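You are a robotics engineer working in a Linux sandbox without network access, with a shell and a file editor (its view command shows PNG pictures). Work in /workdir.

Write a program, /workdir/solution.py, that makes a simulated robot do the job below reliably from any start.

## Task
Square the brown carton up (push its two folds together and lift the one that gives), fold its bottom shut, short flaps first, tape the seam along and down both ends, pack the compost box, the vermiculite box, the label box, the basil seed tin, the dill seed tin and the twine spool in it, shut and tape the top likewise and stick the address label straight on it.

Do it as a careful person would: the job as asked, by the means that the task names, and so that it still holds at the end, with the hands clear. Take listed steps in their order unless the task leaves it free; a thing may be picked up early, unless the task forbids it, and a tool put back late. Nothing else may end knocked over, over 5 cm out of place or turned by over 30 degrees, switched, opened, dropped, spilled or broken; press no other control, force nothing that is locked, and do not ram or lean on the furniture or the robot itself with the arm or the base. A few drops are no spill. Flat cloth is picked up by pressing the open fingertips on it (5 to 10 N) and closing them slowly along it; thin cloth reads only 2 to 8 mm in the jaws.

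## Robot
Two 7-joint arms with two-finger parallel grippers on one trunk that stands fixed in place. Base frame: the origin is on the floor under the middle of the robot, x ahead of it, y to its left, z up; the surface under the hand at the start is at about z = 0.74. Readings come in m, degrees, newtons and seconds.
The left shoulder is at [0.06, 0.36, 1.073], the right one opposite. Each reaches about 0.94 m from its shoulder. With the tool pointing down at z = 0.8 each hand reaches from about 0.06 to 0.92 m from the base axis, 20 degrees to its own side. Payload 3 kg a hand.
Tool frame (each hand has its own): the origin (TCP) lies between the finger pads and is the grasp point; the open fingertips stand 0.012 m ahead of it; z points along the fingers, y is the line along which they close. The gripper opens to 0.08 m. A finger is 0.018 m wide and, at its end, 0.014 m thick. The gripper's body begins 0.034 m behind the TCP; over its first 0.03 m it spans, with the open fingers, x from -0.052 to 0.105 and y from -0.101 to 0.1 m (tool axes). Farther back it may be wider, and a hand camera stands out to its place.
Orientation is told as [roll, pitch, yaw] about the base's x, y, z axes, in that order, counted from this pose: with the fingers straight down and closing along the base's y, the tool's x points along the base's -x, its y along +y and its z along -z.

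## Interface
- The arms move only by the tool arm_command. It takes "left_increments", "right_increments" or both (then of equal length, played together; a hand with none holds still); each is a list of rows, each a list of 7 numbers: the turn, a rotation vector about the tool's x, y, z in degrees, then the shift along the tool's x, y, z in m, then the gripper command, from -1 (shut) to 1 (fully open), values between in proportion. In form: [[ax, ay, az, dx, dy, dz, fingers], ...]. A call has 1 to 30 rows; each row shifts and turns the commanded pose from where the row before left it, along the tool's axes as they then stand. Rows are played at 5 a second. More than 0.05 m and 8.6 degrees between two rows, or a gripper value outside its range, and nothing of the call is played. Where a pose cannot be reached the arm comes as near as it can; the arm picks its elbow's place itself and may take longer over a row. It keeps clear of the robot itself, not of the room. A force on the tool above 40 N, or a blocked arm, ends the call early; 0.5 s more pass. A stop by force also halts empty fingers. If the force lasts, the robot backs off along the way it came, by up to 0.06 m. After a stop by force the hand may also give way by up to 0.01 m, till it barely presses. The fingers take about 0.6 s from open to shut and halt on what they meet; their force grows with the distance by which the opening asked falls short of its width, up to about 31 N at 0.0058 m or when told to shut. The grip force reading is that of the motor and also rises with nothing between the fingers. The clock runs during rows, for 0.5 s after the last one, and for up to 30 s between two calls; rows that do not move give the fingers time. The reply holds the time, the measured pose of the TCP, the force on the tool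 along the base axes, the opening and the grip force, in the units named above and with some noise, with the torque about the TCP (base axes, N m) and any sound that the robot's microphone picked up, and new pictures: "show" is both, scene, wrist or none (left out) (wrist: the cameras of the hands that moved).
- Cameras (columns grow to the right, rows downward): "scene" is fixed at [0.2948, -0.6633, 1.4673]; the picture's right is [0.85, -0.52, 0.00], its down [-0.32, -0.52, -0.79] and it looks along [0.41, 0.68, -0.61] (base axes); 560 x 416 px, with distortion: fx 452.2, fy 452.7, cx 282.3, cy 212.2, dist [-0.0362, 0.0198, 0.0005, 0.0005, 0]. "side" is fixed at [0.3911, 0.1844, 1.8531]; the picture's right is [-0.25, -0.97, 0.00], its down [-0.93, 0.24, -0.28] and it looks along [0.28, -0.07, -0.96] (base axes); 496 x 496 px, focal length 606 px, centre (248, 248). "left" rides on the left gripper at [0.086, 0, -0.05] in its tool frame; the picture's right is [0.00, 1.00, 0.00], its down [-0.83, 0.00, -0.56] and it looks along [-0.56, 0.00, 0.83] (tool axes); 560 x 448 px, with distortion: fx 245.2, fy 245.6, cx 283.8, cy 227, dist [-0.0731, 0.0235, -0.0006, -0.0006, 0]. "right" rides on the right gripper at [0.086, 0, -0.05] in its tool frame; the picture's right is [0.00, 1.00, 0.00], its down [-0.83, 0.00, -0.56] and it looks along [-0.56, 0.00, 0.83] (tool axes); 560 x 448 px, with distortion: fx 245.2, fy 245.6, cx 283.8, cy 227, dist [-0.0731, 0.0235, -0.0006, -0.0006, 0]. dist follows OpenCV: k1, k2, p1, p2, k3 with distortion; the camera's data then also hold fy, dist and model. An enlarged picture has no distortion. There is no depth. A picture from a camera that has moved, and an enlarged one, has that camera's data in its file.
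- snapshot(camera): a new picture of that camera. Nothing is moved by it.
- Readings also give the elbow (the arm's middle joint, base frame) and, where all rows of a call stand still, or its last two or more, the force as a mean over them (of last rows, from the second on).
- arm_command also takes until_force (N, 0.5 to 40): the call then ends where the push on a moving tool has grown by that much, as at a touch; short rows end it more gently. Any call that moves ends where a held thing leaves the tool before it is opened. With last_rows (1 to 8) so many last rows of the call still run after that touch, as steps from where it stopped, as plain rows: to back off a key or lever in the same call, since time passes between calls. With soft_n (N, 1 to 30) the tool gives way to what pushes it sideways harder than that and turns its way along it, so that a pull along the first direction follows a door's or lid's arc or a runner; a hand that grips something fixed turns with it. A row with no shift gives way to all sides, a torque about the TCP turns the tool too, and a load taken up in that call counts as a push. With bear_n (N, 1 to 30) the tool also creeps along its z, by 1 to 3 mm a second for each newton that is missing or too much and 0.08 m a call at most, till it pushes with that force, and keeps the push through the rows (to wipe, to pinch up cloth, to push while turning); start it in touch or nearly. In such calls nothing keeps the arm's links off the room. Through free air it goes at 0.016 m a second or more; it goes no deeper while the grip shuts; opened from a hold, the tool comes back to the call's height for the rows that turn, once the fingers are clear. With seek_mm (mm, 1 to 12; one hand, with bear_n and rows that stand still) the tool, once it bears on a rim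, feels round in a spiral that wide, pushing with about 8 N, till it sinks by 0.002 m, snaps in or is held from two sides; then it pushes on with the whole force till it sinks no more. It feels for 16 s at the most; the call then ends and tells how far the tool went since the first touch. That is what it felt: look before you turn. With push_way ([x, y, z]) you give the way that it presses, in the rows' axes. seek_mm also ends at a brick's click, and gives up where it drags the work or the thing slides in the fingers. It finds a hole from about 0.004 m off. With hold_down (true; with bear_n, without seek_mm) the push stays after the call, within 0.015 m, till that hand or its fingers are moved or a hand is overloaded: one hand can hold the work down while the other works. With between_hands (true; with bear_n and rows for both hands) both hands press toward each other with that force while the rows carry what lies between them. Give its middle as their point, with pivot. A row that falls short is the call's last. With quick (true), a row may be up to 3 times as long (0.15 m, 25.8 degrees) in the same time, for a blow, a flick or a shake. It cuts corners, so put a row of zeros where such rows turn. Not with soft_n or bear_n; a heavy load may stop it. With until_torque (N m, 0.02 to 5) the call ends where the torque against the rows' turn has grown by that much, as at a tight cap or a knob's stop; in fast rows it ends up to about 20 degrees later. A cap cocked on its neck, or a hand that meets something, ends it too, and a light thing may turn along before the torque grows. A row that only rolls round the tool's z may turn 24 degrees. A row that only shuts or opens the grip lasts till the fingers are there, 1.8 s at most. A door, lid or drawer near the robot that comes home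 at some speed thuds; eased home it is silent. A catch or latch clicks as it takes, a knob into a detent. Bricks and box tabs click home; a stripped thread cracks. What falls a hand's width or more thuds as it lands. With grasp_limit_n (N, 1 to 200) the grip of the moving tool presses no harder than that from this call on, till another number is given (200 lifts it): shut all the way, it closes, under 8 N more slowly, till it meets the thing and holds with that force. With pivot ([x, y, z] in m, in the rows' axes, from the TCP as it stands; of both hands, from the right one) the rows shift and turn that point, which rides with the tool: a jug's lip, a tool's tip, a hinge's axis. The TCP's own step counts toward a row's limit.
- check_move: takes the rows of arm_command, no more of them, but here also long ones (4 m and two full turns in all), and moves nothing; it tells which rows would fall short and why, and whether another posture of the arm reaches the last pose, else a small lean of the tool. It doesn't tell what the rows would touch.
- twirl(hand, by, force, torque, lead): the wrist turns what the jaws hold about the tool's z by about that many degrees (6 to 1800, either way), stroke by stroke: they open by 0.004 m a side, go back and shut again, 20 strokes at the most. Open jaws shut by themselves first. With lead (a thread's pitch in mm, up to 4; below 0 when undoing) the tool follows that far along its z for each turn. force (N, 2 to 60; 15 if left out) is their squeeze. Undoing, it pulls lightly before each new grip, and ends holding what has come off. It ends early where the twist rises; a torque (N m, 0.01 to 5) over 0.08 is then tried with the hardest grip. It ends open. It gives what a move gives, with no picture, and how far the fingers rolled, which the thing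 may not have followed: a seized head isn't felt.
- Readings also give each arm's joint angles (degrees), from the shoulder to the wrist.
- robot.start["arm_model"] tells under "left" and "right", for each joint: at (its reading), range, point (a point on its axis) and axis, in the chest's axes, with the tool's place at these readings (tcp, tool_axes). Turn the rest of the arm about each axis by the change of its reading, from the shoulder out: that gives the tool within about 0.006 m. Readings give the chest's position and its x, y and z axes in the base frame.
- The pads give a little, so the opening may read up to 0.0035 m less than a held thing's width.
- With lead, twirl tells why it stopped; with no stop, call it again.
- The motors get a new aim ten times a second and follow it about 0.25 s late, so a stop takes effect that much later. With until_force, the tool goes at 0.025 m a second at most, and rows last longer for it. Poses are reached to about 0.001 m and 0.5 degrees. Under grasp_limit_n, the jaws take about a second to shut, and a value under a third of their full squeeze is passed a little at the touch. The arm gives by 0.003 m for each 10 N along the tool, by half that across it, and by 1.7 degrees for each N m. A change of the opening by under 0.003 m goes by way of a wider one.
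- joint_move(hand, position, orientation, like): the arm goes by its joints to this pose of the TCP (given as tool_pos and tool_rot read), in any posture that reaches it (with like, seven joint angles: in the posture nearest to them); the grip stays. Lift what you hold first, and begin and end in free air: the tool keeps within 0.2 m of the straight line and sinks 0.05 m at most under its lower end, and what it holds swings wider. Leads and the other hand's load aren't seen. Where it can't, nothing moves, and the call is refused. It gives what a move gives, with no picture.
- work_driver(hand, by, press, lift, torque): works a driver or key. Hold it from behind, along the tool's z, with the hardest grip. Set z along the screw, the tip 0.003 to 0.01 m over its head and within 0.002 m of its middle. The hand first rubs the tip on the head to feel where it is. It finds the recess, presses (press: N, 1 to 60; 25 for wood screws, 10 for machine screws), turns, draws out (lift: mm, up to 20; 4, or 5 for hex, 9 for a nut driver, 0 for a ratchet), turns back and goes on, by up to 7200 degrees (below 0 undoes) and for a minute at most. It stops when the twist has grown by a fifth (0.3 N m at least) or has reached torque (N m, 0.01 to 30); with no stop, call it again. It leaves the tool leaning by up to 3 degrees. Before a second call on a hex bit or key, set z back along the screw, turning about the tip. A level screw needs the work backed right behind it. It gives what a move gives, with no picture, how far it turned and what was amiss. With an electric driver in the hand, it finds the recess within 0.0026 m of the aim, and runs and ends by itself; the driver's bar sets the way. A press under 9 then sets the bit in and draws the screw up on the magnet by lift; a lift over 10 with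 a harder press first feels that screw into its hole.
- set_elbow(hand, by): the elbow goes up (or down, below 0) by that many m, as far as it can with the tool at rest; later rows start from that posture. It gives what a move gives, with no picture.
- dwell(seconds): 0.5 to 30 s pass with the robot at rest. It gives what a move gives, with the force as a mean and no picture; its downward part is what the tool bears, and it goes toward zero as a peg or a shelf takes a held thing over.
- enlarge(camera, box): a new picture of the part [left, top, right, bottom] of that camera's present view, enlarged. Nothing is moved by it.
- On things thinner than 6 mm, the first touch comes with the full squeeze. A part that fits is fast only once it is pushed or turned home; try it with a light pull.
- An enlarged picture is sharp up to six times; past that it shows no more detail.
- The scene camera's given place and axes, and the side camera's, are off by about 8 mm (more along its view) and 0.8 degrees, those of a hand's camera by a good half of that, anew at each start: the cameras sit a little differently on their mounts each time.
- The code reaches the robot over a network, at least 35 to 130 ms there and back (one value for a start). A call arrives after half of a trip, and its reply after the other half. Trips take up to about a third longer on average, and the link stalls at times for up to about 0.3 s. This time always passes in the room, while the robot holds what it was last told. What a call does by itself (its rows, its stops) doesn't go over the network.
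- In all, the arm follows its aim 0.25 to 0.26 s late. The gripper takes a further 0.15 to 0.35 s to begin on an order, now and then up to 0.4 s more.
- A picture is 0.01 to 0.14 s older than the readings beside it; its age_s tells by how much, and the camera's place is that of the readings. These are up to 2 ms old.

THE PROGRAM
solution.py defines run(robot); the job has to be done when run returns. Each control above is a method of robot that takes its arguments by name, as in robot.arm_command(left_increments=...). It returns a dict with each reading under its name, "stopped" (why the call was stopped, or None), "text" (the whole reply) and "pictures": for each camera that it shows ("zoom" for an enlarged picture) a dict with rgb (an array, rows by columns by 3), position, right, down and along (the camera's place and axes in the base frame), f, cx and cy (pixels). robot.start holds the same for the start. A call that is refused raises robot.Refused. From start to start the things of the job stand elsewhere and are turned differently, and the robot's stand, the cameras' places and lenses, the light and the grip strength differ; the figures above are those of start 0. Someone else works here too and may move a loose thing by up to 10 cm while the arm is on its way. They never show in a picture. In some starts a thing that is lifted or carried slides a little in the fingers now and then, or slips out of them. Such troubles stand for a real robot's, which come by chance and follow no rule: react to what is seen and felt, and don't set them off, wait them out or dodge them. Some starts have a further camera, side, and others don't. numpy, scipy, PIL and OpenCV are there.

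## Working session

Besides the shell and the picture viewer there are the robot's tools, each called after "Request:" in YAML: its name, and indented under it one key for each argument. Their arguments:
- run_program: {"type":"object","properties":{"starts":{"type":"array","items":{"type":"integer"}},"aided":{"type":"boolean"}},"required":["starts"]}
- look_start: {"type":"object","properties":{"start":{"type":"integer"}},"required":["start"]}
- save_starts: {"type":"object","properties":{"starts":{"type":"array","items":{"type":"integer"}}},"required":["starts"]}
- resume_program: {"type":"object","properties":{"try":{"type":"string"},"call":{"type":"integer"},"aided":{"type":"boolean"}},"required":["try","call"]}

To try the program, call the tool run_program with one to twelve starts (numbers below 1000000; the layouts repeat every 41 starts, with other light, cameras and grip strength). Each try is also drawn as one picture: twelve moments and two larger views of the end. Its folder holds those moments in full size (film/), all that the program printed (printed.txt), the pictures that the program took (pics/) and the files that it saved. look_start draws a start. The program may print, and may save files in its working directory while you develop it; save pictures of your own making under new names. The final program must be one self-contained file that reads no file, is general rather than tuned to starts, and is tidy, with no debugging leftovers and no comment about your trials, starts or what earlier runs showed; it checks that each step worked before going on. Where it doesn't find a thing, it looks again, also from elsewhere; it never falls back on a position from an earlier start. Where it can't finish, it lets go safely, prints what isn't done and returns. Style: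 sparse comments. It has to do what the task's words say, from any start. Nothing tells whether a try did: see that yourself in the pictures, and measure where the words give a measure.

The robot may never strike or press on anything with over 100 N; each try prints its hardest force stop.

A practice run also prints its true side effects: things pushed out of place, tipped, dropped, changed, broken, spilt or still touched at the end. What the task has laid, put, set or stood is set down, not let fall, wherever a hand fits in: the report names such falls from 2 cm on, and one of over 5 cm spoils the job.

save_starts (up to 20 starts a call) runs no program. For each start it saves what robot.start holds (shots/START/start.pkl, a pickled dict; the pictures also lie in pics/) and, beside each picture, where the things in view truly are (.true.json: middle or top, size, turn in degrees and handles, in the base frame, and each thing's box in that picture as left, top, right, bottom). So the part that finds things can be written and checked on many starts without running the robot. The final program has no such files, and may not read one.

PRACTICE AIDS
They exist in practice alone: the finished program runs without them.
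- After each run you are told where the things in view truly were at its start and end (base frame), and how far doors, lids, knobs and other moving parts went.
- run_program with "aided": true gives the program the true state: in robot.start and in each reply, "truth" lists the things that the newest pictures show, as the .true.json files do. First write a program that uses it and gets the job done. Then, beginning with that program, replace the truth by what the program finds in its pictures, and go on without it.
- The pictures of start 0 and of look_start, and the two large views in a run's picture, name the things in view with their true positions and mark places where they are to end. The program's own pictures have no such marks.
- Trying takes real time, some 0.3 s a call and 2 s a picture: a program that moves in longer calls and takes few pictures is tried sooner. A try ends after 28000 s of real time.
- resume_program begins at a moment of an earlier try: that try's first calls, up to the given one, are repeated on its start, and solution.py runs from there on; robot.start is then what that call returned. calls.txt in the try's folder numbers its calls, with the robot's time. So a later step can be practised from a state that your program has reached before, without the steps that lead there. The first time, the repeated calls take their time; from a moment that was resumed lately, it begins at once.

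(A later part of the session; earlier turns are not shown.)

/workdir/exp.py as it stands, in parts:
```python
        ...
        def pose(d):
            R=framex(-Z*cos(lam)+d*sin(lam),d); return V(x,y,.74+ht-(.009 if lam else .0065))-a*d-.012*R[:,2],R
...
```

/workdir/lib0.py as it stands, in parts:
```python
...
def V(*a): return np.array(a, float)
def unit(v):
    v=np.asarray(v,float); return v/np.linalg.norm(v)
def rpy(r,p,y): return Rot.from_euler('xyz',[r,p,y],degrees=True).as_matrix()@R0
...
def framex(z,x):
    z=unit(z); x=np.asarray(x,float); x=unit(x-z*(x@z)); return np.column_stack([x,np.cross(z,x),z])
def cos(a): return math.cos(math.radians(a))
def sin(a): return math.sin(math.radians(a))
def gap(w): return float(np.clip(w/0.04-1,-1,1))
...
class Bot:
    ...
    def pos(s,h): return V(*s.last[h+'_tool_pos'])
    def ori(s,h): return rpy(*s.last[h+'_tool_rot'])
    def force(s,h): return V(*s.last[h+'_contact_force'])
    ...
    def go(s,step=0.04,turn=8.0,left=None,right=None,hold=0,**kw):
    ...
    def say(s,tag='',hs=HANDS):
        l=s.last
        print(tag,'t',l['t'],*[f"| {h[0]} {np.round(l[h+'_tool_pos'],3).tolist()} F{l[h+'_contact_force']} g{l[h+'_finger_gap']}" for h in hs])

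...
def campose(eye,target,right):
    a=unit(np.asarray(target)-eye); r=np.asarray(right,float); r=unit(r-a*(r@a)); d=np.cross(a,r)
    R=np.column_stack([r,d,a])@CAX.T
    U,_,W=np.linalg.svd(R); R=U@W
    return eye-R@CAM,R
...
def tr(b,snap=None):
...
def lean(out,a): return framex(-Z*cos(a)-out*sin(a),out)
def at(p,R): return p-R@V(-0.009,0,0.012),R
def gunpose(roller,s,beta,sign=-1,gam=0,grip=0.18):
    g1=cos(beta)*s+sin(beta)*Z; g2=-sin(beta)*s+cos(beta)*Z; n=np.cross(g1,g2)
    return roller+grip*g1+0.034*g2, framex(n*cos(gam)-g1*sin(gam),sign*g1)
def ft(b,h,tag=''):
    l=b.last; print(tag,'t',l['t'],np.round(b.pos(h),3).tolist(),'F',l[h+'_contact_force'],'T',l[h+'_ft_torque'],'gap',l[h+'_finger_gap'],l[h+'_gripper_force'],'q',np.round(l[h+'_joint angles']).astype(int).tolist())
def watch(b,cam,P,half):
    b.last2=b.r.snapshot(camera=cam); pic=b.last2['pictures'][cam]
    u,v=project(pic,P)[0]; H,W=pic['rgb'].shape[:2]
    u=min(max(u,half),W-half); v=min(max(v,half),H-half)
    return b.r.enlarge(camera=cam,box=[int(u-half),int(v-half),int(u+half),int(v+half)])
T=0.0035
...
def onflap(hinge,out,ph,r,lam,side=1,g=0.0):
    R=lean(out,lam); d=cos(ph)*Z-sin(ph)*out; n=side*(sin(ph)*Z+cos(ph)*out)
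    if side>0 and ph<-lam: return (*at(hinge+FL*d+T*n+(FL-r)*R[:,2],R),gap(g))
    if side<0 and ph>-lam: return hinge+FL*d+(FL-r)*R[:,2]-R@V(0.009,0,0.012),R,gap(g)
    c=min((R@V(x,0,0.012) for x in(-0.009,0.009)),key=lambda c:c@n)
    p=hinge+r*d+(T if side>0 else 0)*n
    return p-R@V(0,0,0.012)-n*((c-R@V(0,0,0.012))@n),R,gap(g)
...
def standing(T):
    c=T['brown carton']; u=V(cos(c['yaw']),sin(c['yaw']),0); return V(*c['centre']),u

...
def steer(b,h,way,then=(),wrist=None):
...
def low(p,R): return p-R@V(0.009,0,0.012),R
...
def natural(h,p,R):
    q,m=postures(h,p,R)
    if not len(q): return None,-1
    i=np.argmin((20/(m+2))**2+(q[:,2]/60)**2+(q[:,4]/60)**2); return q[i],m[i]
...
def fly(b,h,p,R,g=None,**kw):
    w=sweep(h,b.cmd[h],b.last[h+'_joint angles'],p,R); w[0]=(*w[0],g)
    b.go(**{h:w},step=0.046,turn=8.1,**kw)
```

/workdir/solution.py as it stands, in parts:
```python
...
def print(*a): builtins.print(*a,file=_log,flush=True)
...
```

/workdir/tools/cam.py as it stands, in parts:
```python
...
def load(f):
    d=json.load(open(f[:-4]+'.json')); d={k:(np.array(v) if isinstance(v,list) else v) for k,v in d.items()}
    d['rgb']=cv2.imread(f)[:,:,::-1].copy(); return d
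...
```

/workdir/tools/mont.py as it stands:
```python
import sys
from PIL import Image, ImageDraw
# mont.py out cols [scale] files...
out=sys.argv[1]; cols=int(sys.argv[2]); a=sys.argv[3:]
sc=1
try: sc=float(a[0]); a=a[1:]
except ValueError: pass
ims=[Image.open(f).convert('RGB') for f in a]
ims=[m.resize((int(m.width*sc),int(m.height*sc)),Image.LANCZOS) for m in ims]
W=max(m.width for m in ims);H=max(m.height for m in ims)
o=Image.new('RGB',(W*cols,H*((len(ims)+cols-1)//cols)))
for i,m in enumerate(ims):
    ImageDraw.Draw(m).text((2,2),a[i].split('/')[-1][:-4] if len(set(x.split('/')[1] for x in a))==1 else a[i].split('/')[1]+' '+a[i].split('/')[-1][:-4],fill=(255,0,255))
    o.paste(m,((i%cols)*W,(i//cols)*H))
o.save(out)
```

```bash
cd /workdir; d=$(ls -d runs/*|tail -1); cut -c1-330 $d/log.txt | sed 's/ q \[.*//' ; ls $d/pics | grep png | tr '\n' ' '; tail -1 $d/calls.txt; python3 tools/mont.py tmp/a.png 2 $(ls $d/pics/*zoom.png | tail -4)
```

```text
compost grip t 447.2 [0.638, 0.174, 0.782] F [0.4, 0.4, 0.4] T [0.04, 0.0, 0.0] gap 0.0506 30.7
up t 450.0 [0.638, 0.176, 0.999] F [-0.1, -1.0, -0.1] T [-0.01, 0.01, -0.03] gap 0.0506 31.4
over t 457.3 [0.416, -0.008, 0.836] F [-0.2, -0.7, -1.0] T [0.01, 0.01, 0.06] gap 0.0506 30.8
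touch t 459.5 [0.417, -0.008, 0.812] F [0.0, -0.3, 0.9] T [-0.06, 0.11, 0.0] gap 0.0506 30.7
open t 461.6 [0.417, -0.008, 0.813] F [0.5, 0.9, 1.4] T [-0.08, 0.15, -0.01] gap 0.0577 0.0
[]
[('brown carton', [-0.0, 0.076, 0.794], 91), ('compost box', [-0.045, -0.019, 0.768], 1)]
verm grip t 473.8 [0.829, 0.378, 0.779] F [-1.0, 0.8, 0.1] T [-0.01, 0.04, -0.01] gap 0.0429 31.5
up t 477.0 [0.679, 0.373, 1.001] F [0.3, 0.5, 0.1] T [-0.02, 0.02, -0.02] gap 0.0429 31.2
over t 483.2 [0.471, -0.093, 0.835] F [-0.2, -0.3, -0.4] T [0.01, 0.05, -0.03] gap 0.0429 31.1
touch t 485.6 [0.469, -0.094, 0.81] F [-0.5, 1.0, 1.1] T [-0.16, 0.11, -0.02] gap 0.0429 31.1
open t 487.6 [0.47, -0.094, 0.811] F [-0.3, -1.5, 2.6] T [-0.08, 0.1, 0.03] gap 0.0514 0.1
[]
[('brown carton', [-0.0, 0.076, 0.794], 91), ('compost box', [-0.045, -0.019, 0.768], 1), ('vermiculite box', [0.053, -0.024, 0.766], 1)]
   ! off left 0.0057
label grip t 499.3 [0.664, 0.419, 0.761] F [1.0, 0.1, -0.1] T [-0.01, 0.0, 0.0] gap 0.0268 30.9
up t 502.3 [0.664, 0.42, 1.0] F [-0.2, 0.4, 0.0] T [-0.02, 0.0, -0.03] gap 0.0268 31.3
over t 510.4 [0.459, 0.021, 0.837] F [0.0, -0.9, 0.4] T [-0.01, 0.02, 0.01] gap 0.0268 31.2
touch t 512.8 [0.459, 0.022, 0.811] F [-0.7, -0.2, 1.3] T [0.06, -0.09, 0.03] gap 0.0268 30.7
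open t 514.6 [0.458, 0.021, 0.81] F [0.7, -0.1, 2.1] T [0.14, -0.14, -0.02] gap 0.0338 0.0
[]
[('brown carton', [-0.0, 0.078, 0.794], 91), ('compost box', [-0.046, -0.017, 0.768], 1), ('vermiculite box', [0.053, -0.022, 0.766], 1), ('label box', [-0.024, 0.034, 0.758], 4)]
   ! off left 0.0059
basil grip t 528.0 [0.6, 0.285, 0.771] F [-0.2, 0.3, -0.2] T [0.02, 0.03, -0.01] gap 0.0424 31.0
up t 531.1 [0.6, 0.285, 1.0] F [0.2, 0.6, -0.4] T [-0.02, 0.02, 0.01] gap 0.0424 31.1
over t 540.5 [0.425, -0.021, 0.835] F [-1.1, 1.1, -0.2] T [0.01, 0.01, -0.03] gap 0.0424 30.9
touch t 542.4 [0.425, -0.021, 0.819] F [0.0, 0.2, 1.2] T [0.0, 0.02, 0.01] gap 0.0424 30.9
open t 544.4 [0.425, -0.021, 0.819] F [-0.7, 0.9, 0.8] T [-0.03, -0.03, 0.0] gap 0.0513 0.0
[]
[('brown carton', [-0.0, 0.078, 0.794], 91), ('compost box', [-0.046, -0.017, 0.768], 1), ('vermiculite box', [0.053, -0.022, 0.766], 1), ('label box', [-0.024, 0.034, 0.758], 4), ('basil seed tin', [-0.035, -0.018, 0.8], 1)]
dill grip t 558.1 [0.766, 0.425, 0.769] F [0.0, 1.2, 0.6] T [0.0, 0.0, -0.01] gap 0.0427 30.7
up t 561.1 [0.678, 0.418, 0.999] F [0.4, 0.3, 0.2] T [0.0, -0.01, 0.0] gap 0.0427 31.4
over t 567.0 [0.462, -0.078, 0.834] F [0.2, -0.3, -0.4] T [0.0, -0.03, 0.0] gap 0.0427 30.7
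touch t 569.1 [0.462, -0.08, 0.813] F [-0.4, -0.3, 0.6] T [-0.03, 0.06, 0.0] gap 0.0427 31.0
open t 571.1 [0.462, -0.08, 0.813] F [0.2, -0.1, 0.6] T [-0.07, 0.03, -0.02] gap 0.0507 0.1
[]
[('brown carton', [-0.0, 0.078, 0.794], 91), ('compost box', [-0.046, -0.017, 0.768], 1), ('vermiculite box', [0.053, -0.022, 0.766], 1), ('label box', [-0.024, 0.034, 0.758], 4), ('basil seed tin', [-0.035, -0.018, 0.8], 1), ('dill seed tin', [0.035, -0.022, 0.796], 1)]
spool grip t 583.0 [0.724, 0.318, 0.787] F [0.2, 0.3, -0.6] T [-0.02, 0.02, -0.01] gap 0.0403 31.2
up t 586.0 [0.678, 0.32, 1.001] F [0.4, 0.2, -1.3] T [0.0, -0.05, 0.02] gap 0.0403 30.7
over t 591.2 [0.508, -0.065, 0.835] F [-0.3, 1.3, 0.1] T [-0.02, -0.03, -0.01] gap 0.0403 30.9
touch t 593.0 [0.508, -0.065, 0.821] F [0.6, 0.2, 0.7] T [0.01, -0.01, 0.01] gap 0.0403 30.9
open t 595.2 [0.508, -0.065, 0.821] F [0.4, 0.5, 0.6] T [-0.04, -0.03, 0.03] gap 0.0481 0.0
[]
[('brown carton', [-0.0, 0.078, 0.794], 91), ('compost box', [-0.046, -0.017, 0.768], 1), ('vermiculite box', [0.053, -0.022, 0.766], 1), ('label box', [-0.024, 0.034, 0.758], 4), ('basil seed tin', [-0.035, -0.018, 0.8], 1), ('dill seed tin', [0.034, -0.024, 0.796], 1), ('twine spool', [0.05, 0.024, 0.768], 1)]
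beside t 608.6 | l [0.382, 0.073, 0.905] F[0.1, 0.3, -0.5] g0.0306 | r [0.54, -0.152, 0.903] F[0.4, 0.0, 0.1] g0.0299
ph34 t 611.2 | l [0.41, 0.033, 0.899] F[-1.2, 4.1, 1.4] g0.0306 | r [0.512, -0.112, 0.897] F[2.8, -4.1, 0.5] g0.0299
ph82 t 613.9 | l [0.424, 0.013, 0.866] F[1.2, 0.6, 4.9] g0.0308 | r [0.498, -0.092, 0.864] F[1.7, -0.7, 4.5] g0.03
ph106 t 615.7 | l [0.425, 0.012, 0.85] F[0.6, 0.0, 3.6] g0.0303 | r [0.498, -0.091, 0.849] F[2.8, -0.6, 5.1] g0.0301
waited t 617.4 | l [0.425, 0.012, 0.85] F[0.9, -0.1, 3.9] g0.0303 | r [0.498, -0.091, 0.849] F[2.0, 0.3, 4.2] g0.0301
   truth C[0.523, 0.006, 0.794] yaw-55.0 tilt91 btf=-75.3 ftf=-74.1 ltf=54.0 lw=89.7 rbf=89.6 rtf=55.5 rw=89.7
hold t 627.5 | l [0.508, -0.007, 0.859] F[-0.3, 1.2, 3.8] g0.0799 | r [0.564, -0.187, 1.02] F[0.5, -1.1, -0.1] g0.0299
   truth C[0.522, 0.009, 0.792] yaw-55.0 tilt89 fbf=89.3 ftf=-74.1 ltf=87.2 lw=89.7 rbf=89.6 rtf=86.8 rw=89.7
beside t 632.3 | l [0.508, -0.007, 0.859] F[-0.4, -1.9, 3.0] g0.08 | r [0.318, -0.14, 0.844] F[0.0, -0.5, -0.1] g0.0299
ph-40 t 634.9 | l [0.508, -0.006, 0.859] F[0.2, 0.5, 2.8] g0.08 | r [0.35, -0.117, 0.891] F[-1.2, -1.0, 0.7] g0.0299
ph8 t 637.5 | l [0.508, -0.006, 0.859] F[0.5, -0.2, 3.7] g0.08 | r [0.394, -0.085, 0.907] F[-0.7, -1.5, 0.4] g0.0299
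ph56 t 640.1 | l [0.508, -0.007, 0.859] F[0.1, -0.7, 2.8] g0.0799 | r [0.422, -0.066, 0.882] F[-0.5, -0.8, 2.8] g0.0301
ph92 t 642.4 | l [0.508, -0.006, 0.858] F[0.2, 0.8, -0.5] g0.08 | r [0.427, -0.064, 0.863] F[-2.5, -0.9, 7.1] g0.0301
   truth C[0.523, 0.01, 0.793] yaw-55.0 tilt90 bbf=89.3 btf=86.0 bw=90.3 fbf=89.3 ftf=-74.0 ltf=89.4 rtf=89.4
A off t 644.3 | l [0.574, 0.039, 0.951] F[0.2, 0.0, 0.1] g0.08 | r [0.427, -0.064, 0.863] F[-3.3, -0.4, 6.2] g0.0301
beside t 647.1 | l [0.602, 0.06, 0.844] F[0.5, -0.5, -0.3] g0.0303 | r [0.427, -0.064, 0.862] F[-2.6, -0.6, 5.3] g0.0301
ph-40 t 649.8 | l [0.572, 0.039, 0.892] F[0.7, 1.1, 0.1] g0.0302 | r [0.427, -0.064, 0.862] F[-2.7, -0.8, 4.7] g0.0299
ph8 t 652.4 | l [0.528, 0.008, 0.908] F[1.4, 1.0, 0.5] g0.0303 | r [0.427, -0.064, 0.862] F[-3.4, -1.0, 5.8] g0.0299
ph56 t 655.1 | l [0.5, -0.012, 0.883] F[2.1, -0.7, 2.5] g0.03 | r [0.427, -0.064, 0.862] F[-1.1, -1.8, 5.0] g0.0299
ph92 t 657.3 | l [0.494, -0.016, 0.864] F[-1.0, -0.1, 6.5] g0.0306 | r [0.428, -0.063, 0.862] F[-0.5, -0.1, 5.3] g0.0299
   truth C[0.523, 0.009, 0.794] yaw-55.0 tilt90 bbf=89.3 btf=86.4 bw=90.3 fbf=89.3 ftf=85.8 ltf=89.4 rtf=89.5
   truth C[0.522, 0.009, 0.794] yaw-55.0 tilt91 btf=26.2 bw=90.3 ftf=23.0 ltf=83.3 lw=89.7 rtf=84.1 rw=89.7
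255_zoom.png 267_left.png 278_left.png 289_left.png 300_left.png 311_left.png 321_left.png 324_side.png 325_zoom.png 334_side.png 339_side.png 347_side.png 348_scene.png 349_zoom.png 357_side.png 358_scene.png 359_zoom.png 361_side.png 362_scene.png 363_zoom.png 307 662.3 s enlarge
```

View /workdir/tmp/a.png

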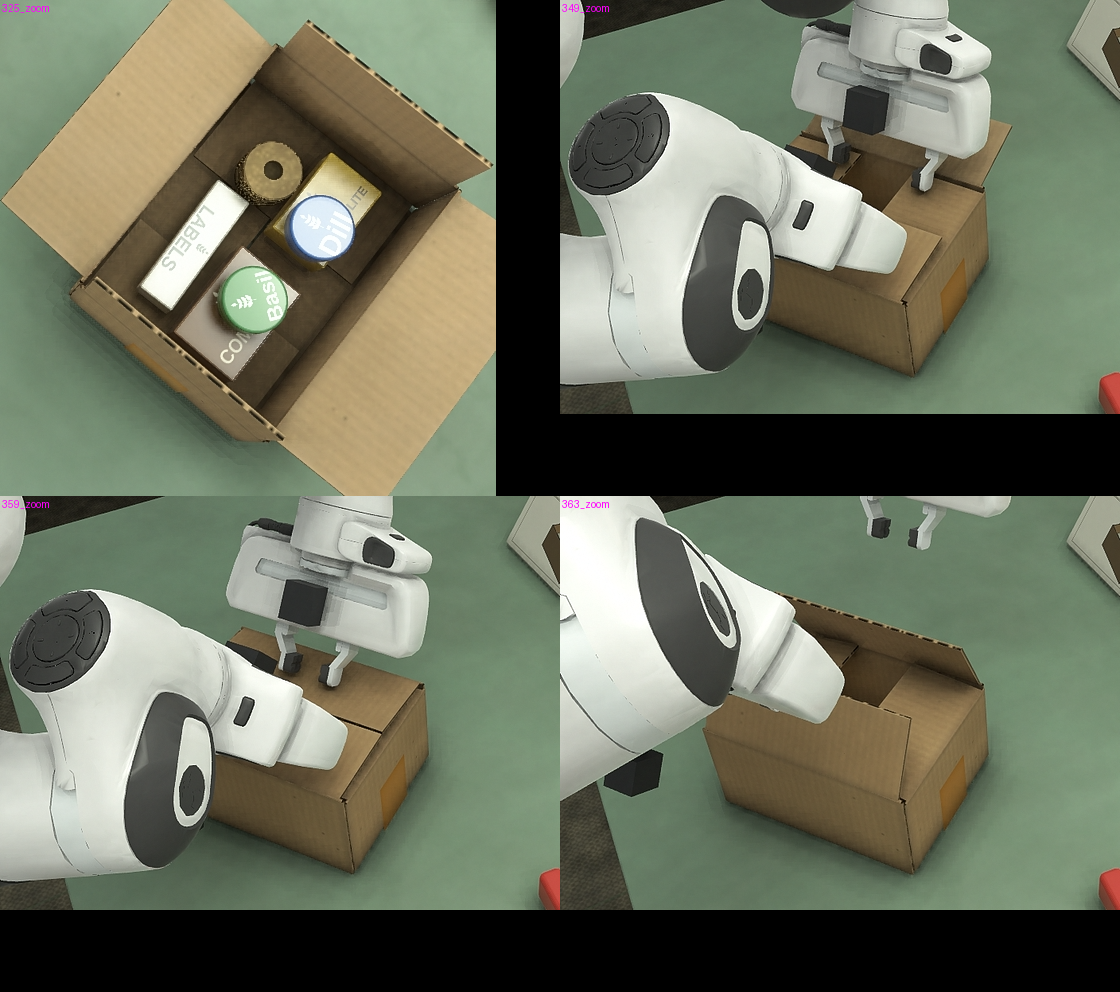

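```bash
cd /workdir
cp exp.py tmp/exp_pack.py; grep -n "627.5\|657.3" runs/038_start0/calls.txt; ls runs/00[0-3]*/pics | grep png | head -40; grep -h -o '"name": "goal[^}]*' -r start0 shots/2 | head; python3 - <<'EOF'
import json
d=json.load(open('/workdir/shots/0/pics/000_side.true.json')); print(d.keys(), {k:v for k,v in d.items() if k!='things' and not isinstance(v,list)})
EOF
```

```text
283:283 627.5 s arm_command
300:300 657.3 s arm_command
dict_keys(['time_s', 'things']) {'time_s': 0.0}ls: cannot access 'runs/00[0-3]*/pics': No such file or directory
```

```bash
cd /workdir; ls runs | head -8; find . -name "*zoom.png" -not -path "./runs/03*" | head -20; ls pics | head -20; grep -c . runs/038_start0/calls.txt; sed -n 280,286p runs/038_start0/calls.txt
```

```text
004_start1
005_start0
006_start0
007_start0
008_start0
009_start0
010_start0
011_start0
./runs/015_start0/pics/017_zoom.png
./runs/023_start0/pics/166_zoom.png
./runs/023_start0/pics/145_zoom.png
./runs/023_start0/pics/160_zoom.png
./runs/023_start0/pics/154_zoom.png
./runs/027_start0/pics/146_zoom.png
./runs/026_start0/pics/212_zoom.png
./runs/026_start0/pics/200_zoom.png
./runs/026_start0/pics/186_zoom.png
./runs/026_start0/pics/204_zoom.png
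./runs/026_start0/pics/170_zoom.png
./runs/026_start0/pics/194_zoom.png
./runs/026_start0/pics/209_zoom.png
./runs/017_start0/pics/017_zoom.png
./runs/008_start0/pics/015_zoom.png
./runs/019_start0/pics/113_zoom.png
./runs/029_start0/pics/158_zoom.png
./runs/029_start0/pics/173_zoom.png
./runs/029_start0/pics/146_zoom.png
./runs/006_start0/pics/011_zoom.png
307
280 621.2 s arm_command
281 624.2 s arm_command
282 625.2 s arm_command
283 627.5 s arm_command
284 627.6 s snapshot
285 630.8 s arm_command
286 632.3 s arm_command
```

```bash
cd /workdir; sed -n '/^def run/,$p' runs/033_start0/solution.py; sed -n '/^def run/,$p' runs/034_start0/solution.py;  sed -n '/^def run/,$p' runs/032_start0/solution.py | tail -12; cut -c1-200 runs/033_start0/log.txt; cut -c1-200 runs/031_start0/log.txt
```

```text
def run(robot):
    b=Bot(robot); h='right'; gam=25
    O=V(0.461,-0.001,0.866); u=V(cos(-55),sin(-55),0); s=-u; n=np.cross(s,Z)
    G=lambda p,t: gunpose(p,s,90-t,-1,gam)
    top=O+0.0545*Z; E1=top-0.1085*s; E2=top+0.1085*s; t2=60
    def roller():
        R=b.ori(h); g1=-(R[:,0]*cos(gam)+R[:,2]*sin(gam)); nn=R[:,2]*cos(gam)-R[:,0]*sin(gam); g2=np.cross(nn,g1)
        r=b.pos(h)-0.18*g1-0.034*g2
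        return np.round([(r-E2)@s,(r-E2)@n,(r-E2)[2],math.degrees(math.atan2(g1@s,g1[2]))],4).tolist()
    def rep(tag): print(tag,b.last['t'],'roller',roller(),'Fs,n,z',np.round([b.force(h)@s,b.force(h)@n,b.force(h)[2]+3.9],1),'Tn',round(V(*b.last[h+'_ft_torque'])@n,2),np.round(b.last[h+'_joint angles']).astype(int).tolist())
    rep('start')
    def odd(): return any('heard' in x and x.replace('rip','').replace(',','').strip()!='heard:' for x in short(b))
    b.go(right=[G(E2+0.0075*s-0.058*Z,64)],step=0.004); rep('down')
    b.go(right=[G(E2+0.0125*s-0.058*Z,55),G(E2+0.013*s-0.058*Z,45)],step=0.004,turn=2,hold=2); rep('45')
    B=E2+0.0*s-0.0325*Z
    for t in (41,37,33,28,22,15):
        r=B-(.011*sin(t)-.026*cos(t))*s-(.011*cos(t)+.026*sin(t))*Z
        b.go(right=[G(r,t)],step=0.006,turn=2,hold=2); rep(f't{t}')
        if odd(): break
    else:
        for d in (0.002,0.004):
            b.go(right=[G(r-d*s,t)],step=0.006,turn=2,hold=2); rep(f'in{d}')
            if odd(): break
    for k in range(1,8):
        b.go(right=[G(r+0.015*k*s,t)],step=0.006,turn=2,hold=2); rep(f'off{k}')
    b.go(right=[G(E2+0.12*s+0.08*Z,t),G(top+0.12*Z-0.1*n,0)],step=0.02,hold=2); rep('off')
    b.go(left=[(b.cmd['left'][0]+0.03*Z,None)],step=0.01)
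    N=top+0.12*Z-0.1*n
    b.go(left=[(b.cmd['left'][0]+0.1*Z+0.1*n,None),campose(N+0.26*n+0.08*Z,N+0.02*Z,np.cross(-n,Z))],step=0.03,show='both')
    watch(b,'left',N+0.02*Z,70); watch(b,'side',E2,60)
def run(robot):
    b=Bot(robot); h='right'; gam=25
    O=V(0.462,-0.002,0.866); u=V(cos(-55),sin(-55),0); s=-u; n=np.cross(s,Z)
    G=lambda p,t: gunpose(p,s,90-t,-1,gam)
    top=O+0.0545*Z; E1=top-0.1085*s; E2=top+0.1085*s
    b.go(left=[(b.cmd['left'][0]+0.03*Z,None)],step=0.01)
    b.go(left=[(b.cmd['left'][0]+0.12*Z+0.06*n,None),(V(.55,.4,1.1),rpy(0,0,-90))])
    b.go(right=[G(E2+0.03*s+0.03*Z,41),G(top+0.07*Z-0.03*n,10)],step=0.03); ft(b,h,'up')
    g1=V(0.087,0.996,0); P=V(0.576,-0.332,0.772)-0.053*g1
    R=framex(-Z*cos(gam)-g1*sin(gam),-g1)
    steer(b,h,[G(E1-0.1*s+0.07*Z,-10),(P+0.3*Z,R)],[(P,R)])
    b.go(right=[(P+0.01*Z,R)]); b.go(right=[(P-0.004*Z,R)],until_force=3,step=0.003); ft(b,h,'down')
    b.go(right=[(None,None,gap(.06))],hold=3); b.go(right=[(P+0.25*Z,None)]); watch(b,'right',P-0.18*g1,60)
    Rc=np.column_stack([u,-Z,np.cross(u,-Z)])
    O2=V(.46,-.04,.74+HW)
    Rc=carry(b,O,Rc,90,O2,yaw=-25,off=V(0,-.025,.03),a=55,g=.03,mid=.8); tr(b,'side')
    O3=V(.46,-.04,.74+.0545)
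    Rc=carry(b,O2,Rc,90,O3,yaw=20,off=V(0,.01,.04),a=48,g=.03,mid=.8,floor=.0545); T=tr(b,'side')
    print(T['brown carton inside'])
    u,v,w=Rc.T
    splay(b,O3+0.051*Z,w,to=-135,g=0.03); tr(b,'side'); watch(b,'scene',O3,90)
        R=b.ori(h); g1=-(R[:,0]*cos(gam)+R[:,2]*sin(gam)); nn=R[:,2]*cos(gam)-R[:,0]*sin(gam); g2=np.cross(nn,g1)
        r=b.pos(h)-0.18*g1-0.034*g2
        return np.round([(r-E2)@s,(r-E2)@n,(r-E2)[2],math.degrees(math.atan2(g1@s,g1[2]))],4).tolist()
    def rep(tag): print(tag,b.last['t'],'roller',roller(),'Fs,n,z',np.round([b.force(h)@s,b.force(h)@n,b.force(h)[2]+3.9],1),'Tn',round(V(*b.last[h+'_ft_torque'])@n,2),np.round(b.last[h+'_joint angles']).astype(int).tolist())
    rep('start')
    for ds,dz,t in ((0.016,-0.053,63),(0.018,-0.07,55),(0.019,-0.082,48),(0.019,-0.082,40),(0.019,-0.082,34),(0.019,-0.082,28),(0.021,-0.082,22),(0.024,-0.083,15),(0.027,-0.086,8),(0.04,-0.09,5)):
        b.go(right=[G(E2+ds*s+dz*Z,t)],step=0.006,turn=2,hold=2); rep(f'E2 {ds} {dz}')
        if 'snap' in b.last['text'] or ('heard' in b.last['text'] and 'rip' not in b.last['text']): break
    b.go(right=[G(E2+0.06*s-0.07*Z,t)],step=0.006,turn=2,hold=2); rep('off')
    b.go(right=[G(E2+0.07*s+0.06*Z,t),G(top+0.1*Z-0.1*n,0),G(E1+0.1*Z-0.1*n-0.1*s,-15)],step=0.02,hold=2); rep('off')
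    b.go(left=[(b.cmd['left'][0]+0.1*Z,None),campose(E2+0.2*s+0.16*Z,E2,np.cross(-s,Z))],step=0.03,show='both')
    watch(b,'left',E2,120); watch(b,'side',top,100); watch(b,'scene',top,100)
start 341.0 roller [0.0127, -0.0011, -0.053, 63.7277] Fs,n,z [ 4.   0.  -0.5] Tn 0.7 [135, 38, -61, 121, -80, 43, 76]
down 342.0 roller [0.0099, 0.0004, -0.0597, 63.5039] Fs,n,z [ 6.5 -0.2  0.6] Tn 0.9 [135, 38, -61, 122, -82, 42, 78]
45 346.0 roller [0.0097, 0.0006, -0.0568, 45.8476] Fs,n,z [0.6 0.7 0.9] Tn 0.3 [140, 26, -70, 128, -91, 36, 92]
   ! ['heard: snap']
t41 347.7 roller [0.0099, 0.0005, -0.0568, 41.556] Fs,n,z [ 1.7 -0.   0.9] Tn 0.46 [141, 22, -73, 130, -95, 35, 96]
off1 349.3 roller [0.0236, 0.0011, -0.0563, 41.9274] Fs,n,z [ 0.8  0.2 -0.2] Tn 0.23 [140, 23, -71, 128, -92, 36, 94]
off2 350.9 roller [0.0391, 0.0007, -0.0561, 41.9274] Fs,n,z [ 0.6 -0.4  0. ] Tn 0.23 [139, 25, -69, 127, -89, 36, 92]
off3 352.6 roller [0.0539, 0.001, -0.057, 42.0097] Fs,n,z [ 0.2  0.4 -0.4] Tn 0.26 [138, 26, -67, 125, -87, 36, 91]
off4 354.2 roller [0.069, 0.0007, -0.0572, 42.0097] Fs,n,z [-0.2 -0.3 -0.1] Tn 0.24 [137, 27, -65, 123, -84, 37, 90]
off5 355.8 roller [0.0844, 0.0003, -0.0574, 41.9274] Fs,n,z [-0.5 -1.2 -0.2] Tn 0.25 [136, 28, -63, 121, -82, 37, 88]
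   ! ['right hand out of reach, approached as far as the arm can: row 3 (row 3: the arm would meet the other arm; short by 0.005 m and 0.0 degrees)']
   ! off right 0.008
off6 357.1 roller [0.092, -0.0, -0.0575, 41.9279] Fs,n,z [0.1 0.7 0.2] Tn 0.25 [136, 29, -63, 120, -80, 37, 87]
   ! ['right hand out of reach, approached as far as the arm can: row 1 (row 1: the arm would meet the other arm; short by 0.006 m and 0.0 degrees)']
   ! off right 0.0231
off7 357.9 roller [0.0918, 0.0003, -0.0575, 41.9274] Fs,n,z [-0.3 -0.2  0.3] Tn 0.23 [136, 29, -63, 120, -80, 37, 87]
   ! ['right hand out of reach, approached as far as the arm can: row 1 (row 1: the arm would meet the other arm; short by 0.017 m and 0.0 degrees)']
   ! off right 0.3983
off 358.7 roller [0.0918, 0.0003, -0.0575, 41.9274] Fs,n,z [-0.2 -0.8 -0.6] Tn 0.26 [136, 29, -63, 120, -80, 37, 87]
   ! ['left hand out of reach, approached as far as the arm can: row 6 (row 6: the arm would meet the other arm; short by 0.003 m and 7.0 degrees)']
   ! off left 0.0817
start 297.6 roller [-0.1477, 0.0004, 0.0141, -16.1618] Fs,n,z [0.8 0.1 3.7] Tn 0.46 [106, -78, -81, 144, -127, 33, 77]
bear 300.4 roller [-0.1482, 0.0001, 0.0141, -16.2375] Fs,n,z [-0.3  0.   6.8] Tn 0.49 [106, -78, -81, 144, -128, 33, 77]
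   truth C[0.398, -0.045, 0.866] yaw-55.0 tilt90 bbf=89.3 bw=90.2 fbf=89.3 lbf=89.7 lw=89.8 rbf=89.7
let go 301.9 roller [-0.1482, 0.0001, 0.0141, -16.2375] Fs,n,z [-0.1  0.   7.2] Tn 0.47 [106, -78, -81, 144, -128, 33, 77]
over t 305.9 [0.514, 0.038, 0.946] F [0.2, 1.5, -0.2] T [0.0, 0.01, -0.03] gap 0.0796 0.0 q [-40, 59, 78, 112, -26, 68, -95]
touch t 307.8 [0.514, 0.037, 0.934] F [0.9, 0.1, 0.1] T [-0.02, -0.02, 0.03] gap 0.0796 0.1 q [-39, 60, 77, 112, -27, 67, -95]
press t 310.2 [0.514, 0.038, 0.934] F [-2.3, 2.1, 14.6] T [0.04, 0.03, -0.01] gap 0.0796 0.1 q [-39, 60, 77, 112, -27, 67, -95]
   truth C[0.399, -0.045, 0.866] yaw-55.0 tilt90 bbf=89.3 bw=90.2 fbf=89.3 lbf=89.7 lw=89.8 rbf=89.7
   ! ['heard: rip, rip']
top0.09 313.2 roller [-0.1231, -0.0013, 0.014, -9.0217] Fs,n,z [-0.3  0.5  6.4] Tn 0.43 [110, -73, -77, 146, -129, 40, 80]
   ! ['heard: rip']
top0.12 316.6 roller [-0.0988, -0.0006, 0.014, 2.5602] Fs,n,z [-1.3  0.6  6.8] Tn 0.14 [117, -64, -71, 147, -128, 50, 81]
   ! ['heard: rip, rip']
top0.15 320.2 roller [-0.0687, 0.0003, 0.0139, 14.4315] Fs,n,z [-0.5 -0.2  7.7] Tn -0.05 [126, -54, -68, 145, -125, 59, 82]
   ! ['heard: rip']
top0.18 323.9 roller [-0.0379, 0.0006, 0.0135, 26.1885] Fs,n,z [1.2 0.9 6.6] Tn -0.14 [138, -41, -69, 141, -119, 66, 81]
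   ! ['heard: rip, rip']
top0.21 327.5 roller [-0.0074, -0.0003, 0.0129, 38.1494] Fs,n,z [1.1 0.4 6.7] Tn -0.21 [155, -26, -79, 134, -112, 70, 79]
   truth C[0.399, -0.045, 0.866] yaw-55.0 tilt90 bbf=89.4 bw=90.3 fbf=89.4 lbf=89.7 lw=89.7 rbf=89.7
E2 0.002 0.011 330.0 roller [0.0047, -0.0008, 0.0093, 43.9184] Fs,n,z [-0.5  0.7  0.8] Tn 0.26 [152, 8, -82, 129, -94, 46, 82]
    L [-1.5  0.5 16.1]
E2 0.008 0.008 332.0 roller [0.0089, 0.0004, 0.0072, 51.4892] Fs,n,z [-0.4  0.4 -0.2] Tn 0.26 [145, 19, -74, 126, -88, 44, 78]
    L [-1.2  3.2 16.3]
E2 0.0115 0.001 334.2 roller [0.0138, -0.0008, -0.0008, 59.3065] Fs,n,z [-0.8 -0.7  0.7] Tn 0.31 [140, 27, -67, 123, -83, 44, 73]
    L [-0.4  1.9 15.8]
E2 0.0105 -0.008 336.1 roller [0.014, -0.0017, -0.0106, 63.9899] Fs,n,z [2.7 0.  0. ] Tn 0.56 [138, 32, -63, 122, -81, 45, 71]
    L [ 0.5  2.  15.7]
   ! ['heard: rip']
E2 0.008 -0.012 337.3 roller [0.0135, -0.0021, -0.016, 63.639] Fs,n,z [5.2 0.4 0.2] Tn 0.72 [138, 32, -63, 122, -81, 45, 72]
    L [-1.7  0.8 15.8]
   ! ['heard: rip']
E2 0.007 -0.03 339.1 roller [0.0131, -0.0016, -0.0336, 63.5081] Fs,n,z [ 4.8 -1.   0.3] Tn 0.77 [136, 34, -62, 122, -81, 44, 74]
    L [ 0.   1.4 14.7]
   ! ['heard: rip']
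E2 0.007 -0.05 341.0 roller [0.0129, -0.0012, -0.0528, 63.7277] Fs,n,z [ 2.9 -0.4  0.7] Tn 0.69 [135, 38, -61, 121, -80, 43, 76]
    L [-0.4 -0.2 15.7]
   truth C[0.399, -0.046, 0.866] yaw-55.0 tilt90 bbf=89.5 bw=90.3 fbf=89.3 lbf=89.7 lw=89.7 rbf=89.7
```

```bash
cd /workdir; cat > exp.py <<'EOF'
def run(robot):
    b=Bot(robot); gam=25
    O=V(0.46,-0.036,0.7945); u=V(cos(-55),sin(-55),0); s=-u; n=np.cross(s,Z)
    S={'left':n,'right':-n}; hinge=O+.051*Z; top=O+.0545*Z
    RA=lean(n,25); HA=hinge+.045*n
    P=lambda h,ph: onflap(hinge+.075*S[h]+(.06*u if h=='right' else -.02*u),S[h],ph,np.interp(ph,[-40,0,80],[0.056,0.052,.04]),np.interp(ph,[0,60],[0,35]),1,.03)
    def one(h,to):
        p,R,g=P(h,-82)
        fly(b,h,p*V(1,1,0)+(top[2]+.13)*Z+.02*S[h],R,g); b.go(**{h:[(p+.015*S[h],R)]}); b.say('beside')
        b.go(**{h:[P(h,ph) for ph in list(range(-82,to,6))+[to]]},hold=2); b.say('folded'); tr(b,'side')
    one('right',97)
    b.go(left=[at(HA+.06*Z+.02*n,RA),at(HA+.1*Z+.08*n,RA)]); b.say('A off')
    one('left',97)
    b.go(left=[P('left',ph) for ph in range(90,10,-8)]+[(P('left',18)[0]+.06*Z+.03*n,None)]); tr(b,'side')
    R=lean(s,30); H=top+.075*s
    fly(b,'left',*low(H+.045*n+.11*Z,R),1.0); ft(b,'left','catch')
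    b.go(left=[low(H+.045*n+.048*Z,R),low(H-.005*n+.048*Z,R),low(H-.005*n+.02*Z,R),low(H+.002*Z,R)],step=.01); b.say('caught')
    b.go(left=[low(H-.003*Z,R)],hold=8,bear_n=14,push_way=(R.T@-Z).tolist()); b.say('held'); tr(b,'side')
    p=b.cmd['right'][0]; b.go(right=[(p+.03*Z,None),(p+.15*Z+.1*u,None)]); T=tr(b,'side'); print(T['brown carton inside'] if 'brown carton inside' in T else '')
    c,u2=standing(T); O=c-.07675*n; O[2]=.7945; top=O+.0545*Z; print(O)
    h='right'; g1=V(0.087,0.996,0); Pg=V(0.576,-0.332,0.772)-0.053*g1
    Rg=framex(-Z*cos(gam)-g1*sin(gam),-g1)
    fly(b,h,Pg+.2*Z,Rg,gap(.06)); b.go(right=[(Pg+.05*Z,Rg)]); b.go(right=[(Pg,Rg)],step=0.02)
    b.go(right=[(Pg,Rg,-1)],hold=4); ft(b,h,'grip')
    b.go(right=[(Pg+0.1*Z,Rg)],step=0.02); b.go(right=[(Pg+0.25*Z,Rg)])
    G=lambda p,t: gunpose(p,s,90-t,-1,gam)
    E1=top-0.1085*s; E2=top+0.1085*s
    def roller():
        R=b.ori(h); g1=-(R[:,0]*cos(gam)+R[:,2]*sin(gam)); nn=R[:,2]*cos(gam)-R[:,0]*sin(gam); g2=np.cross(nn,g1)
        r=b.pos(h)-0.18*g1-0.034*g2
        return np.round([(r-E2)@s,(r-E2)@n,(r-E2)[2],math.degrees(math.atan2(g1@s,g1[2]))],4).tolist()
    def rep(tag): print(tag,b.last['t'],'roller',roller(),'Fs,n,z',np.round([b.force(h)@s,b.force(h)@n,b.force(h)[2]+3.9],1),'Tn',round(V(*b.last[h+'_ft_torque'])@n,2),np.round(b.last[h+'_joint angles']).astype(int).tolist(),b.force('left'))
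    then=[G(E1-.03*s-.05*Z,-15),G(E1-.012*s+.012*Z,-15),G(E1+.07*s+.012*Z,-10),G(E1+.14*s+.012*Z,15),G(E2+.012*Z,40),G(E2+.012*s,60),G(E2+.012*s-.05*Z,60),G(E2+.012*s-.06*Z,40)]
    steer(b,h,[G(E1-0.08*s+0.06*Z,-15)],then,-85)
    b.go(right=[G(E1-0.025*s-0.05*Z,-15)],step=0.02,hold=2); rep('near')
    b.go(right=[G(E1+0.01*s-0.05*Z,-15)],until_force=1.5,step=0.002); rep('touch')
    d=(b.cmd[h][0]-G(E1-0.012*s-0.05*Z,-15)[0])@s; print('d',d)
    b.go(right=[G(E1+(d-0.006)*s-0.05*Z,-15)],step=0.003,hold=3); rep('press')
    b.go(right=[G(E1+(d-0.006)*s-0.006*Z,-15)],step=0.005,hold=2); rep('wall')
    b.go(right=[G(E1+(ds+d)*s+dz*Z,-15) for ds,dz in ((-0.009,0.002),(-0.009,0.009),(-0.005,0.015),(0.002,0.015),(0.005,0.0105))],step=0.004); rep('edge')
    w=lambda: (b.cmd[h][1].T@-Z).tolist()
    b.go(right=[(None,None)],hold=3,bear_n=6,push_way=w()); rep('bear')
    b.go(right=[(b.cmd[h][0]+.06*s,None)],step=0.004,hold=2,bear_n=6,push_way=w()); rep('65')
    b.go(left=[(b.cmd['left'][0]+0.02*Z,None)],step=0.005); tr(b,'side')
    R=lean(n,35); H=top+0.066*n
    b.go(left=[(b.cmd['left'][0]+0.06*Z+0.05*s,None),(low(H+0.06*Z+0.08*n+0.15*s,R)[0],lean(unit(n+s),35)),low(H+0.05*Z+0.04*n,R),low(H+0.006*Z,R)])
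    b.go(left=[low(H-0.002*Z,R)],hold=10,bear_n=16,push_way=(R.T@-Z).tolist()); ft(b,'left','press')
    for dd,t in ((0.09,-8),(0.12,2),(0.15,14),(0.18,26),(0.21,38)):
        b.go(right=[G(E1+(dd+d)*s+roller()[2]*Z,t)],step=0.006,turn=2,hold=3,bear_n=6,push_way=w()); rep(f'top{dd}')
    for ds,dz,t in ((0.002,0.011,45),(0.008,0.008,52),(0.0115,0.001,60),(0.0105,-0.008,65),(0.008,-0.012,65),(0.007,-0.03,65),(0.007,-0.058,65),(.0125,-.058,55),(.013,-.058,45),(.0125,-.058,41),(.014,-.058,37)):
        b.go(right=[G(E2+(ds+d)*s+dz*Z,t)],step=0.006,turn=2,hold=2); rep(f'E2 {ds} {dz}')
        if 'snap' in b.last['text']: break
    b.go(right=[G(E2+0.035*s-0.055*Z,41)],step=.01)
    b.go(left=[(b.cmd['left'][0]+0.03*Z,None)],step=0.01)
    b.go(left=[(b.cmd['left'][0]+0.12*Z+0.06*n,None),(V(.55,.4,1.1),rpy(0,0,-90))])
    b.go(right=[G(E2+0.035*s+0.03*Z,41),G(top+0.07*Z-0.03*n,10)],step=0.03)
    steer(b,h,[G(E1-0.1*s+0.1*Z,-10),(Pg+0.3*Z,Rg)],[(Pg,Rg)])
    b.go(right=[(Pg+0.01*Z,Rg)]); b.go(right=[(Pg-0.004*Z,Rg)],until_force=3,step=0.003)
    b.go(right=[(None,None,gap(.06))],hold=3); b.go(right=[(Pg+0.25*Z,None)]); tr(b,'side')
    watch(b,'side',top,90); watch(b,'side',V(.85,0,.82),110)
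    L=V(.89,-.315,.815); a=V(cos(-108+90),sin(-108+90),0)
    p,R=campose(L-.17*a+.05*Z,L-.03*a,np.cross(a,Z)); fly(b,h,p,R,1.0,show='wrist'); watch(b,'right',L-.02*a,110); watch(b,'scene',L,60)
EOF
cat lib0.py exp.py > solution.py; python3 - <<'EOF'
import sys; sys.path.insert(0,'/workdir')
from lib0 import *
from builtins import print
L=V(.89,-.315,.815); a=V(cos(-108+90),sin(-108+90),0)
for k in (1,-1):
  for e in (-.17*a+.05*Z,-.17*a+.12*Z,-.2*a+.15*Z):
    p,R=campose(L+e,L-.03*a,k*np.cross(a,Z)); print(k,p.round(3),R[:,2].round(2),natural('right',p,R))
EOF
```

```text
1 [ 0.795 -0.284  0.794] [ 0.92 -0.3   0.25] (array([  52.2664339 ,   76.50293456,  -43.08065202,   93.2732931 ,
       -117.3938485 ,   61.50136107,    8.        ]), np.float64(22.497065438146322))
1 [ 0.766 -0.275  0.844] [ 0.95 -0.31 -0.11] (array([  57.35152395,   59.42479193,  -48.60666578,  104.94944809,
       -128.97143403,   37.00959289,    8.        ]), np.float64(35.02856597089692))
1 [ 0.737 -0.265  0.873] [ 0.94 -0.31 -0.13] (array([  52.07600061,   44.34998466,  -38.95538145,  114.17734214,
       -132.74145392,   44.87132917,   -1.        ]), np.float64(31.25854607893703))
-1 [ 0.822 -0.293  0.875] [ 0.56 -0.18 -0.81] (array([ 27.07699207,  45.95792822, -24.88262088,  98.28508258,
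        -6.0153976 ,   6.95159462,  38.        ]), np.float64(39.95159461927048))
-1 [ 0.82  -0.292  0.909] [ 0.25 -0.08 -0.97] (array([ 8.25869119, 41.68832265, -2.9247987 , 85.3784662 , -6.71489226,
       39.28724303, 29.        ]), np.float64(50.37846619936957))
-1 [ 0.791 -0.283  0.938] [ 0.24 -0.08 -0.97] (array([10.89283541, 34.64702657, -4.73355798, 92.74423055, -5.31130897,
       39.80483758, 29.        ]), np.float64(57.744230554412795))
```

```bash
cd /workdir; sed -i 's/campose(L-.17\*a+.05\*Z,L-.03\*a,np.cross(a,Z))/campose(L-.18*a+.07*Z,L-.03*a,-np.cross(a,Z))/' exp.py; cat lib0.py exp.py > solution.py
```

```text
(no output)
```

Request:
resume_program:
  try: "runs/038_start0"
  call: 283
  aided: true

```text
start 0: the program ran to its end; ended at 774 s after 74 calls; force stops 0; side effects: twine spool was let fall 2 cm into its place; picture: runs/039_start0/film.png
truly, at the start (base frame, m): brown carton middle [0.634, 0.004, 0.742], turned -86.0 degrees; compost box middle [0.635, 0.193, 0.76], turned 109.0 degrees; brown carton inside top [0.589, 0.001, 0.818], turned -86.0 degrees; vermiculite box middle [0.852, 0.389, 0.758], turned -154.0 degrees; label box middle [0.634, 0.453, 0.75], turned -50.0 degrees; basil seed tin middle [0.6, 0.285, 0.752], turned -125.0 degrees; dill seed tin middle [0.766, 0.424, 0.752], turned 13.0 degrees; twine spool middle [0.725, 0.318, 0.76], turned -132.0 degrees; address label middle [0.89, -0.315, 0.815], turned -108.0 degrees; brown carton back wall middle [0.644, -0.146, 0.751], turned to 178.0 degrees (shut 90.0, open 0.0); brown carton back bottom flap middle [0.555, -0.151, 0.751], turned to 0.0 degrees (shut 90.0, open 0.0); brown carton right wall middle [0.646, -0.176, 0.744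], turned to 2.0 degrees (shut 90.0, open 0.0); brown carton right bottom flap middle [0.561, -0.181, 0.744], turned to -0.0 degrees (shut 90.0, open 0.0); brown carton back top flap middle [0.732, -0.14, 0.751], turned to 0.0 degrees (shut 90.0, open 0.0); brown carton right top flap middle [0.73, -0.17, 0.744], turned to -0.0 degrees (shut 90.0, open 0.0); brown carton front bottom flap middle [0.545, -0.002, 0.742], turned to 0.0 degrees (shut 90.0, open 0.0)
truly, at the end (base frame, m): brown carton middle [0.522, 0.01, 0.793], turned -53.0 degrees; address label middle [0.89, -0.315, 0.815], turned -108.0 degrees; label feeder middle [0.915, -0.323, 0.777], turned -108.0 degrees; red tape gun middle [0.585, -0.43, 0.769], turned -95.0 degrees; leaflet middle [0.944, -0.013, 0.873], turned -93.0 degrees; brown carton right wall middle [0.526, -0.122, 0.793], turned to 89.7 degrees (shut 90.0, open 0.0); brown carton right top flap middle [0.502, -0.092, 0.84], turned to 89.7 degrees (shut 90.0, open 0.0); brown carton right bottom flap middle [0.503, -0.091, 0.746], turned to 89.7 degrees (shut 90.0, open 0.0); brown carton front top flap middle [0.492, -0.013, 0.844], turned to 89.7 degrees (shut 90.0, open 0.0); brown carton back top flap middle [0.43, -0.06, 0.843], turned to 89.6 degrees (shut 90.0, open 0.0)
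truly, parts that move: brown carton back wall turns from 90 (shut) to 0 (open) degrees: 178 at the start, 90.3 to 178 on the way, 90.3 at the end; brown carton back bottom flap turns from 90 (shut) to 0 (open) degrees: 0 at the start, 0 to 89.7 on the way, 89.7 at the end; brown carton right wall turns from 90 (shut) to 0 (open) degrees: 2 at the start, 2 to 89.7 on the way, 89.7 at the end; brown carton right bottom flap turns from 90 (shut) to 0 (open) degrees: -0 at the start, -0 to 89.7 on the way, 89.7 at the end; brown carton back top flap turns from 90 (shut) to 0 (open) degrees: 0 at the start, -88.6 to 90.2 on the way, 89.6 at the end; brown carton right top flap turns from 90 (shut) to 0 (open) degrees: -0 at the start, -0 to 101.2 on the way, 89.7 at the end; brown carton front bottom flap turns from 90 (shut) to 0 (open) degrees: 0 at the start, 0 to 89.7 on the way, 89.7 at the end; brown carton front top flap turns from 90 (shut) to 0 (open) degrees: -74.2 at the start, -87.9 to 90.2 on the way, 89.7 at the end
```

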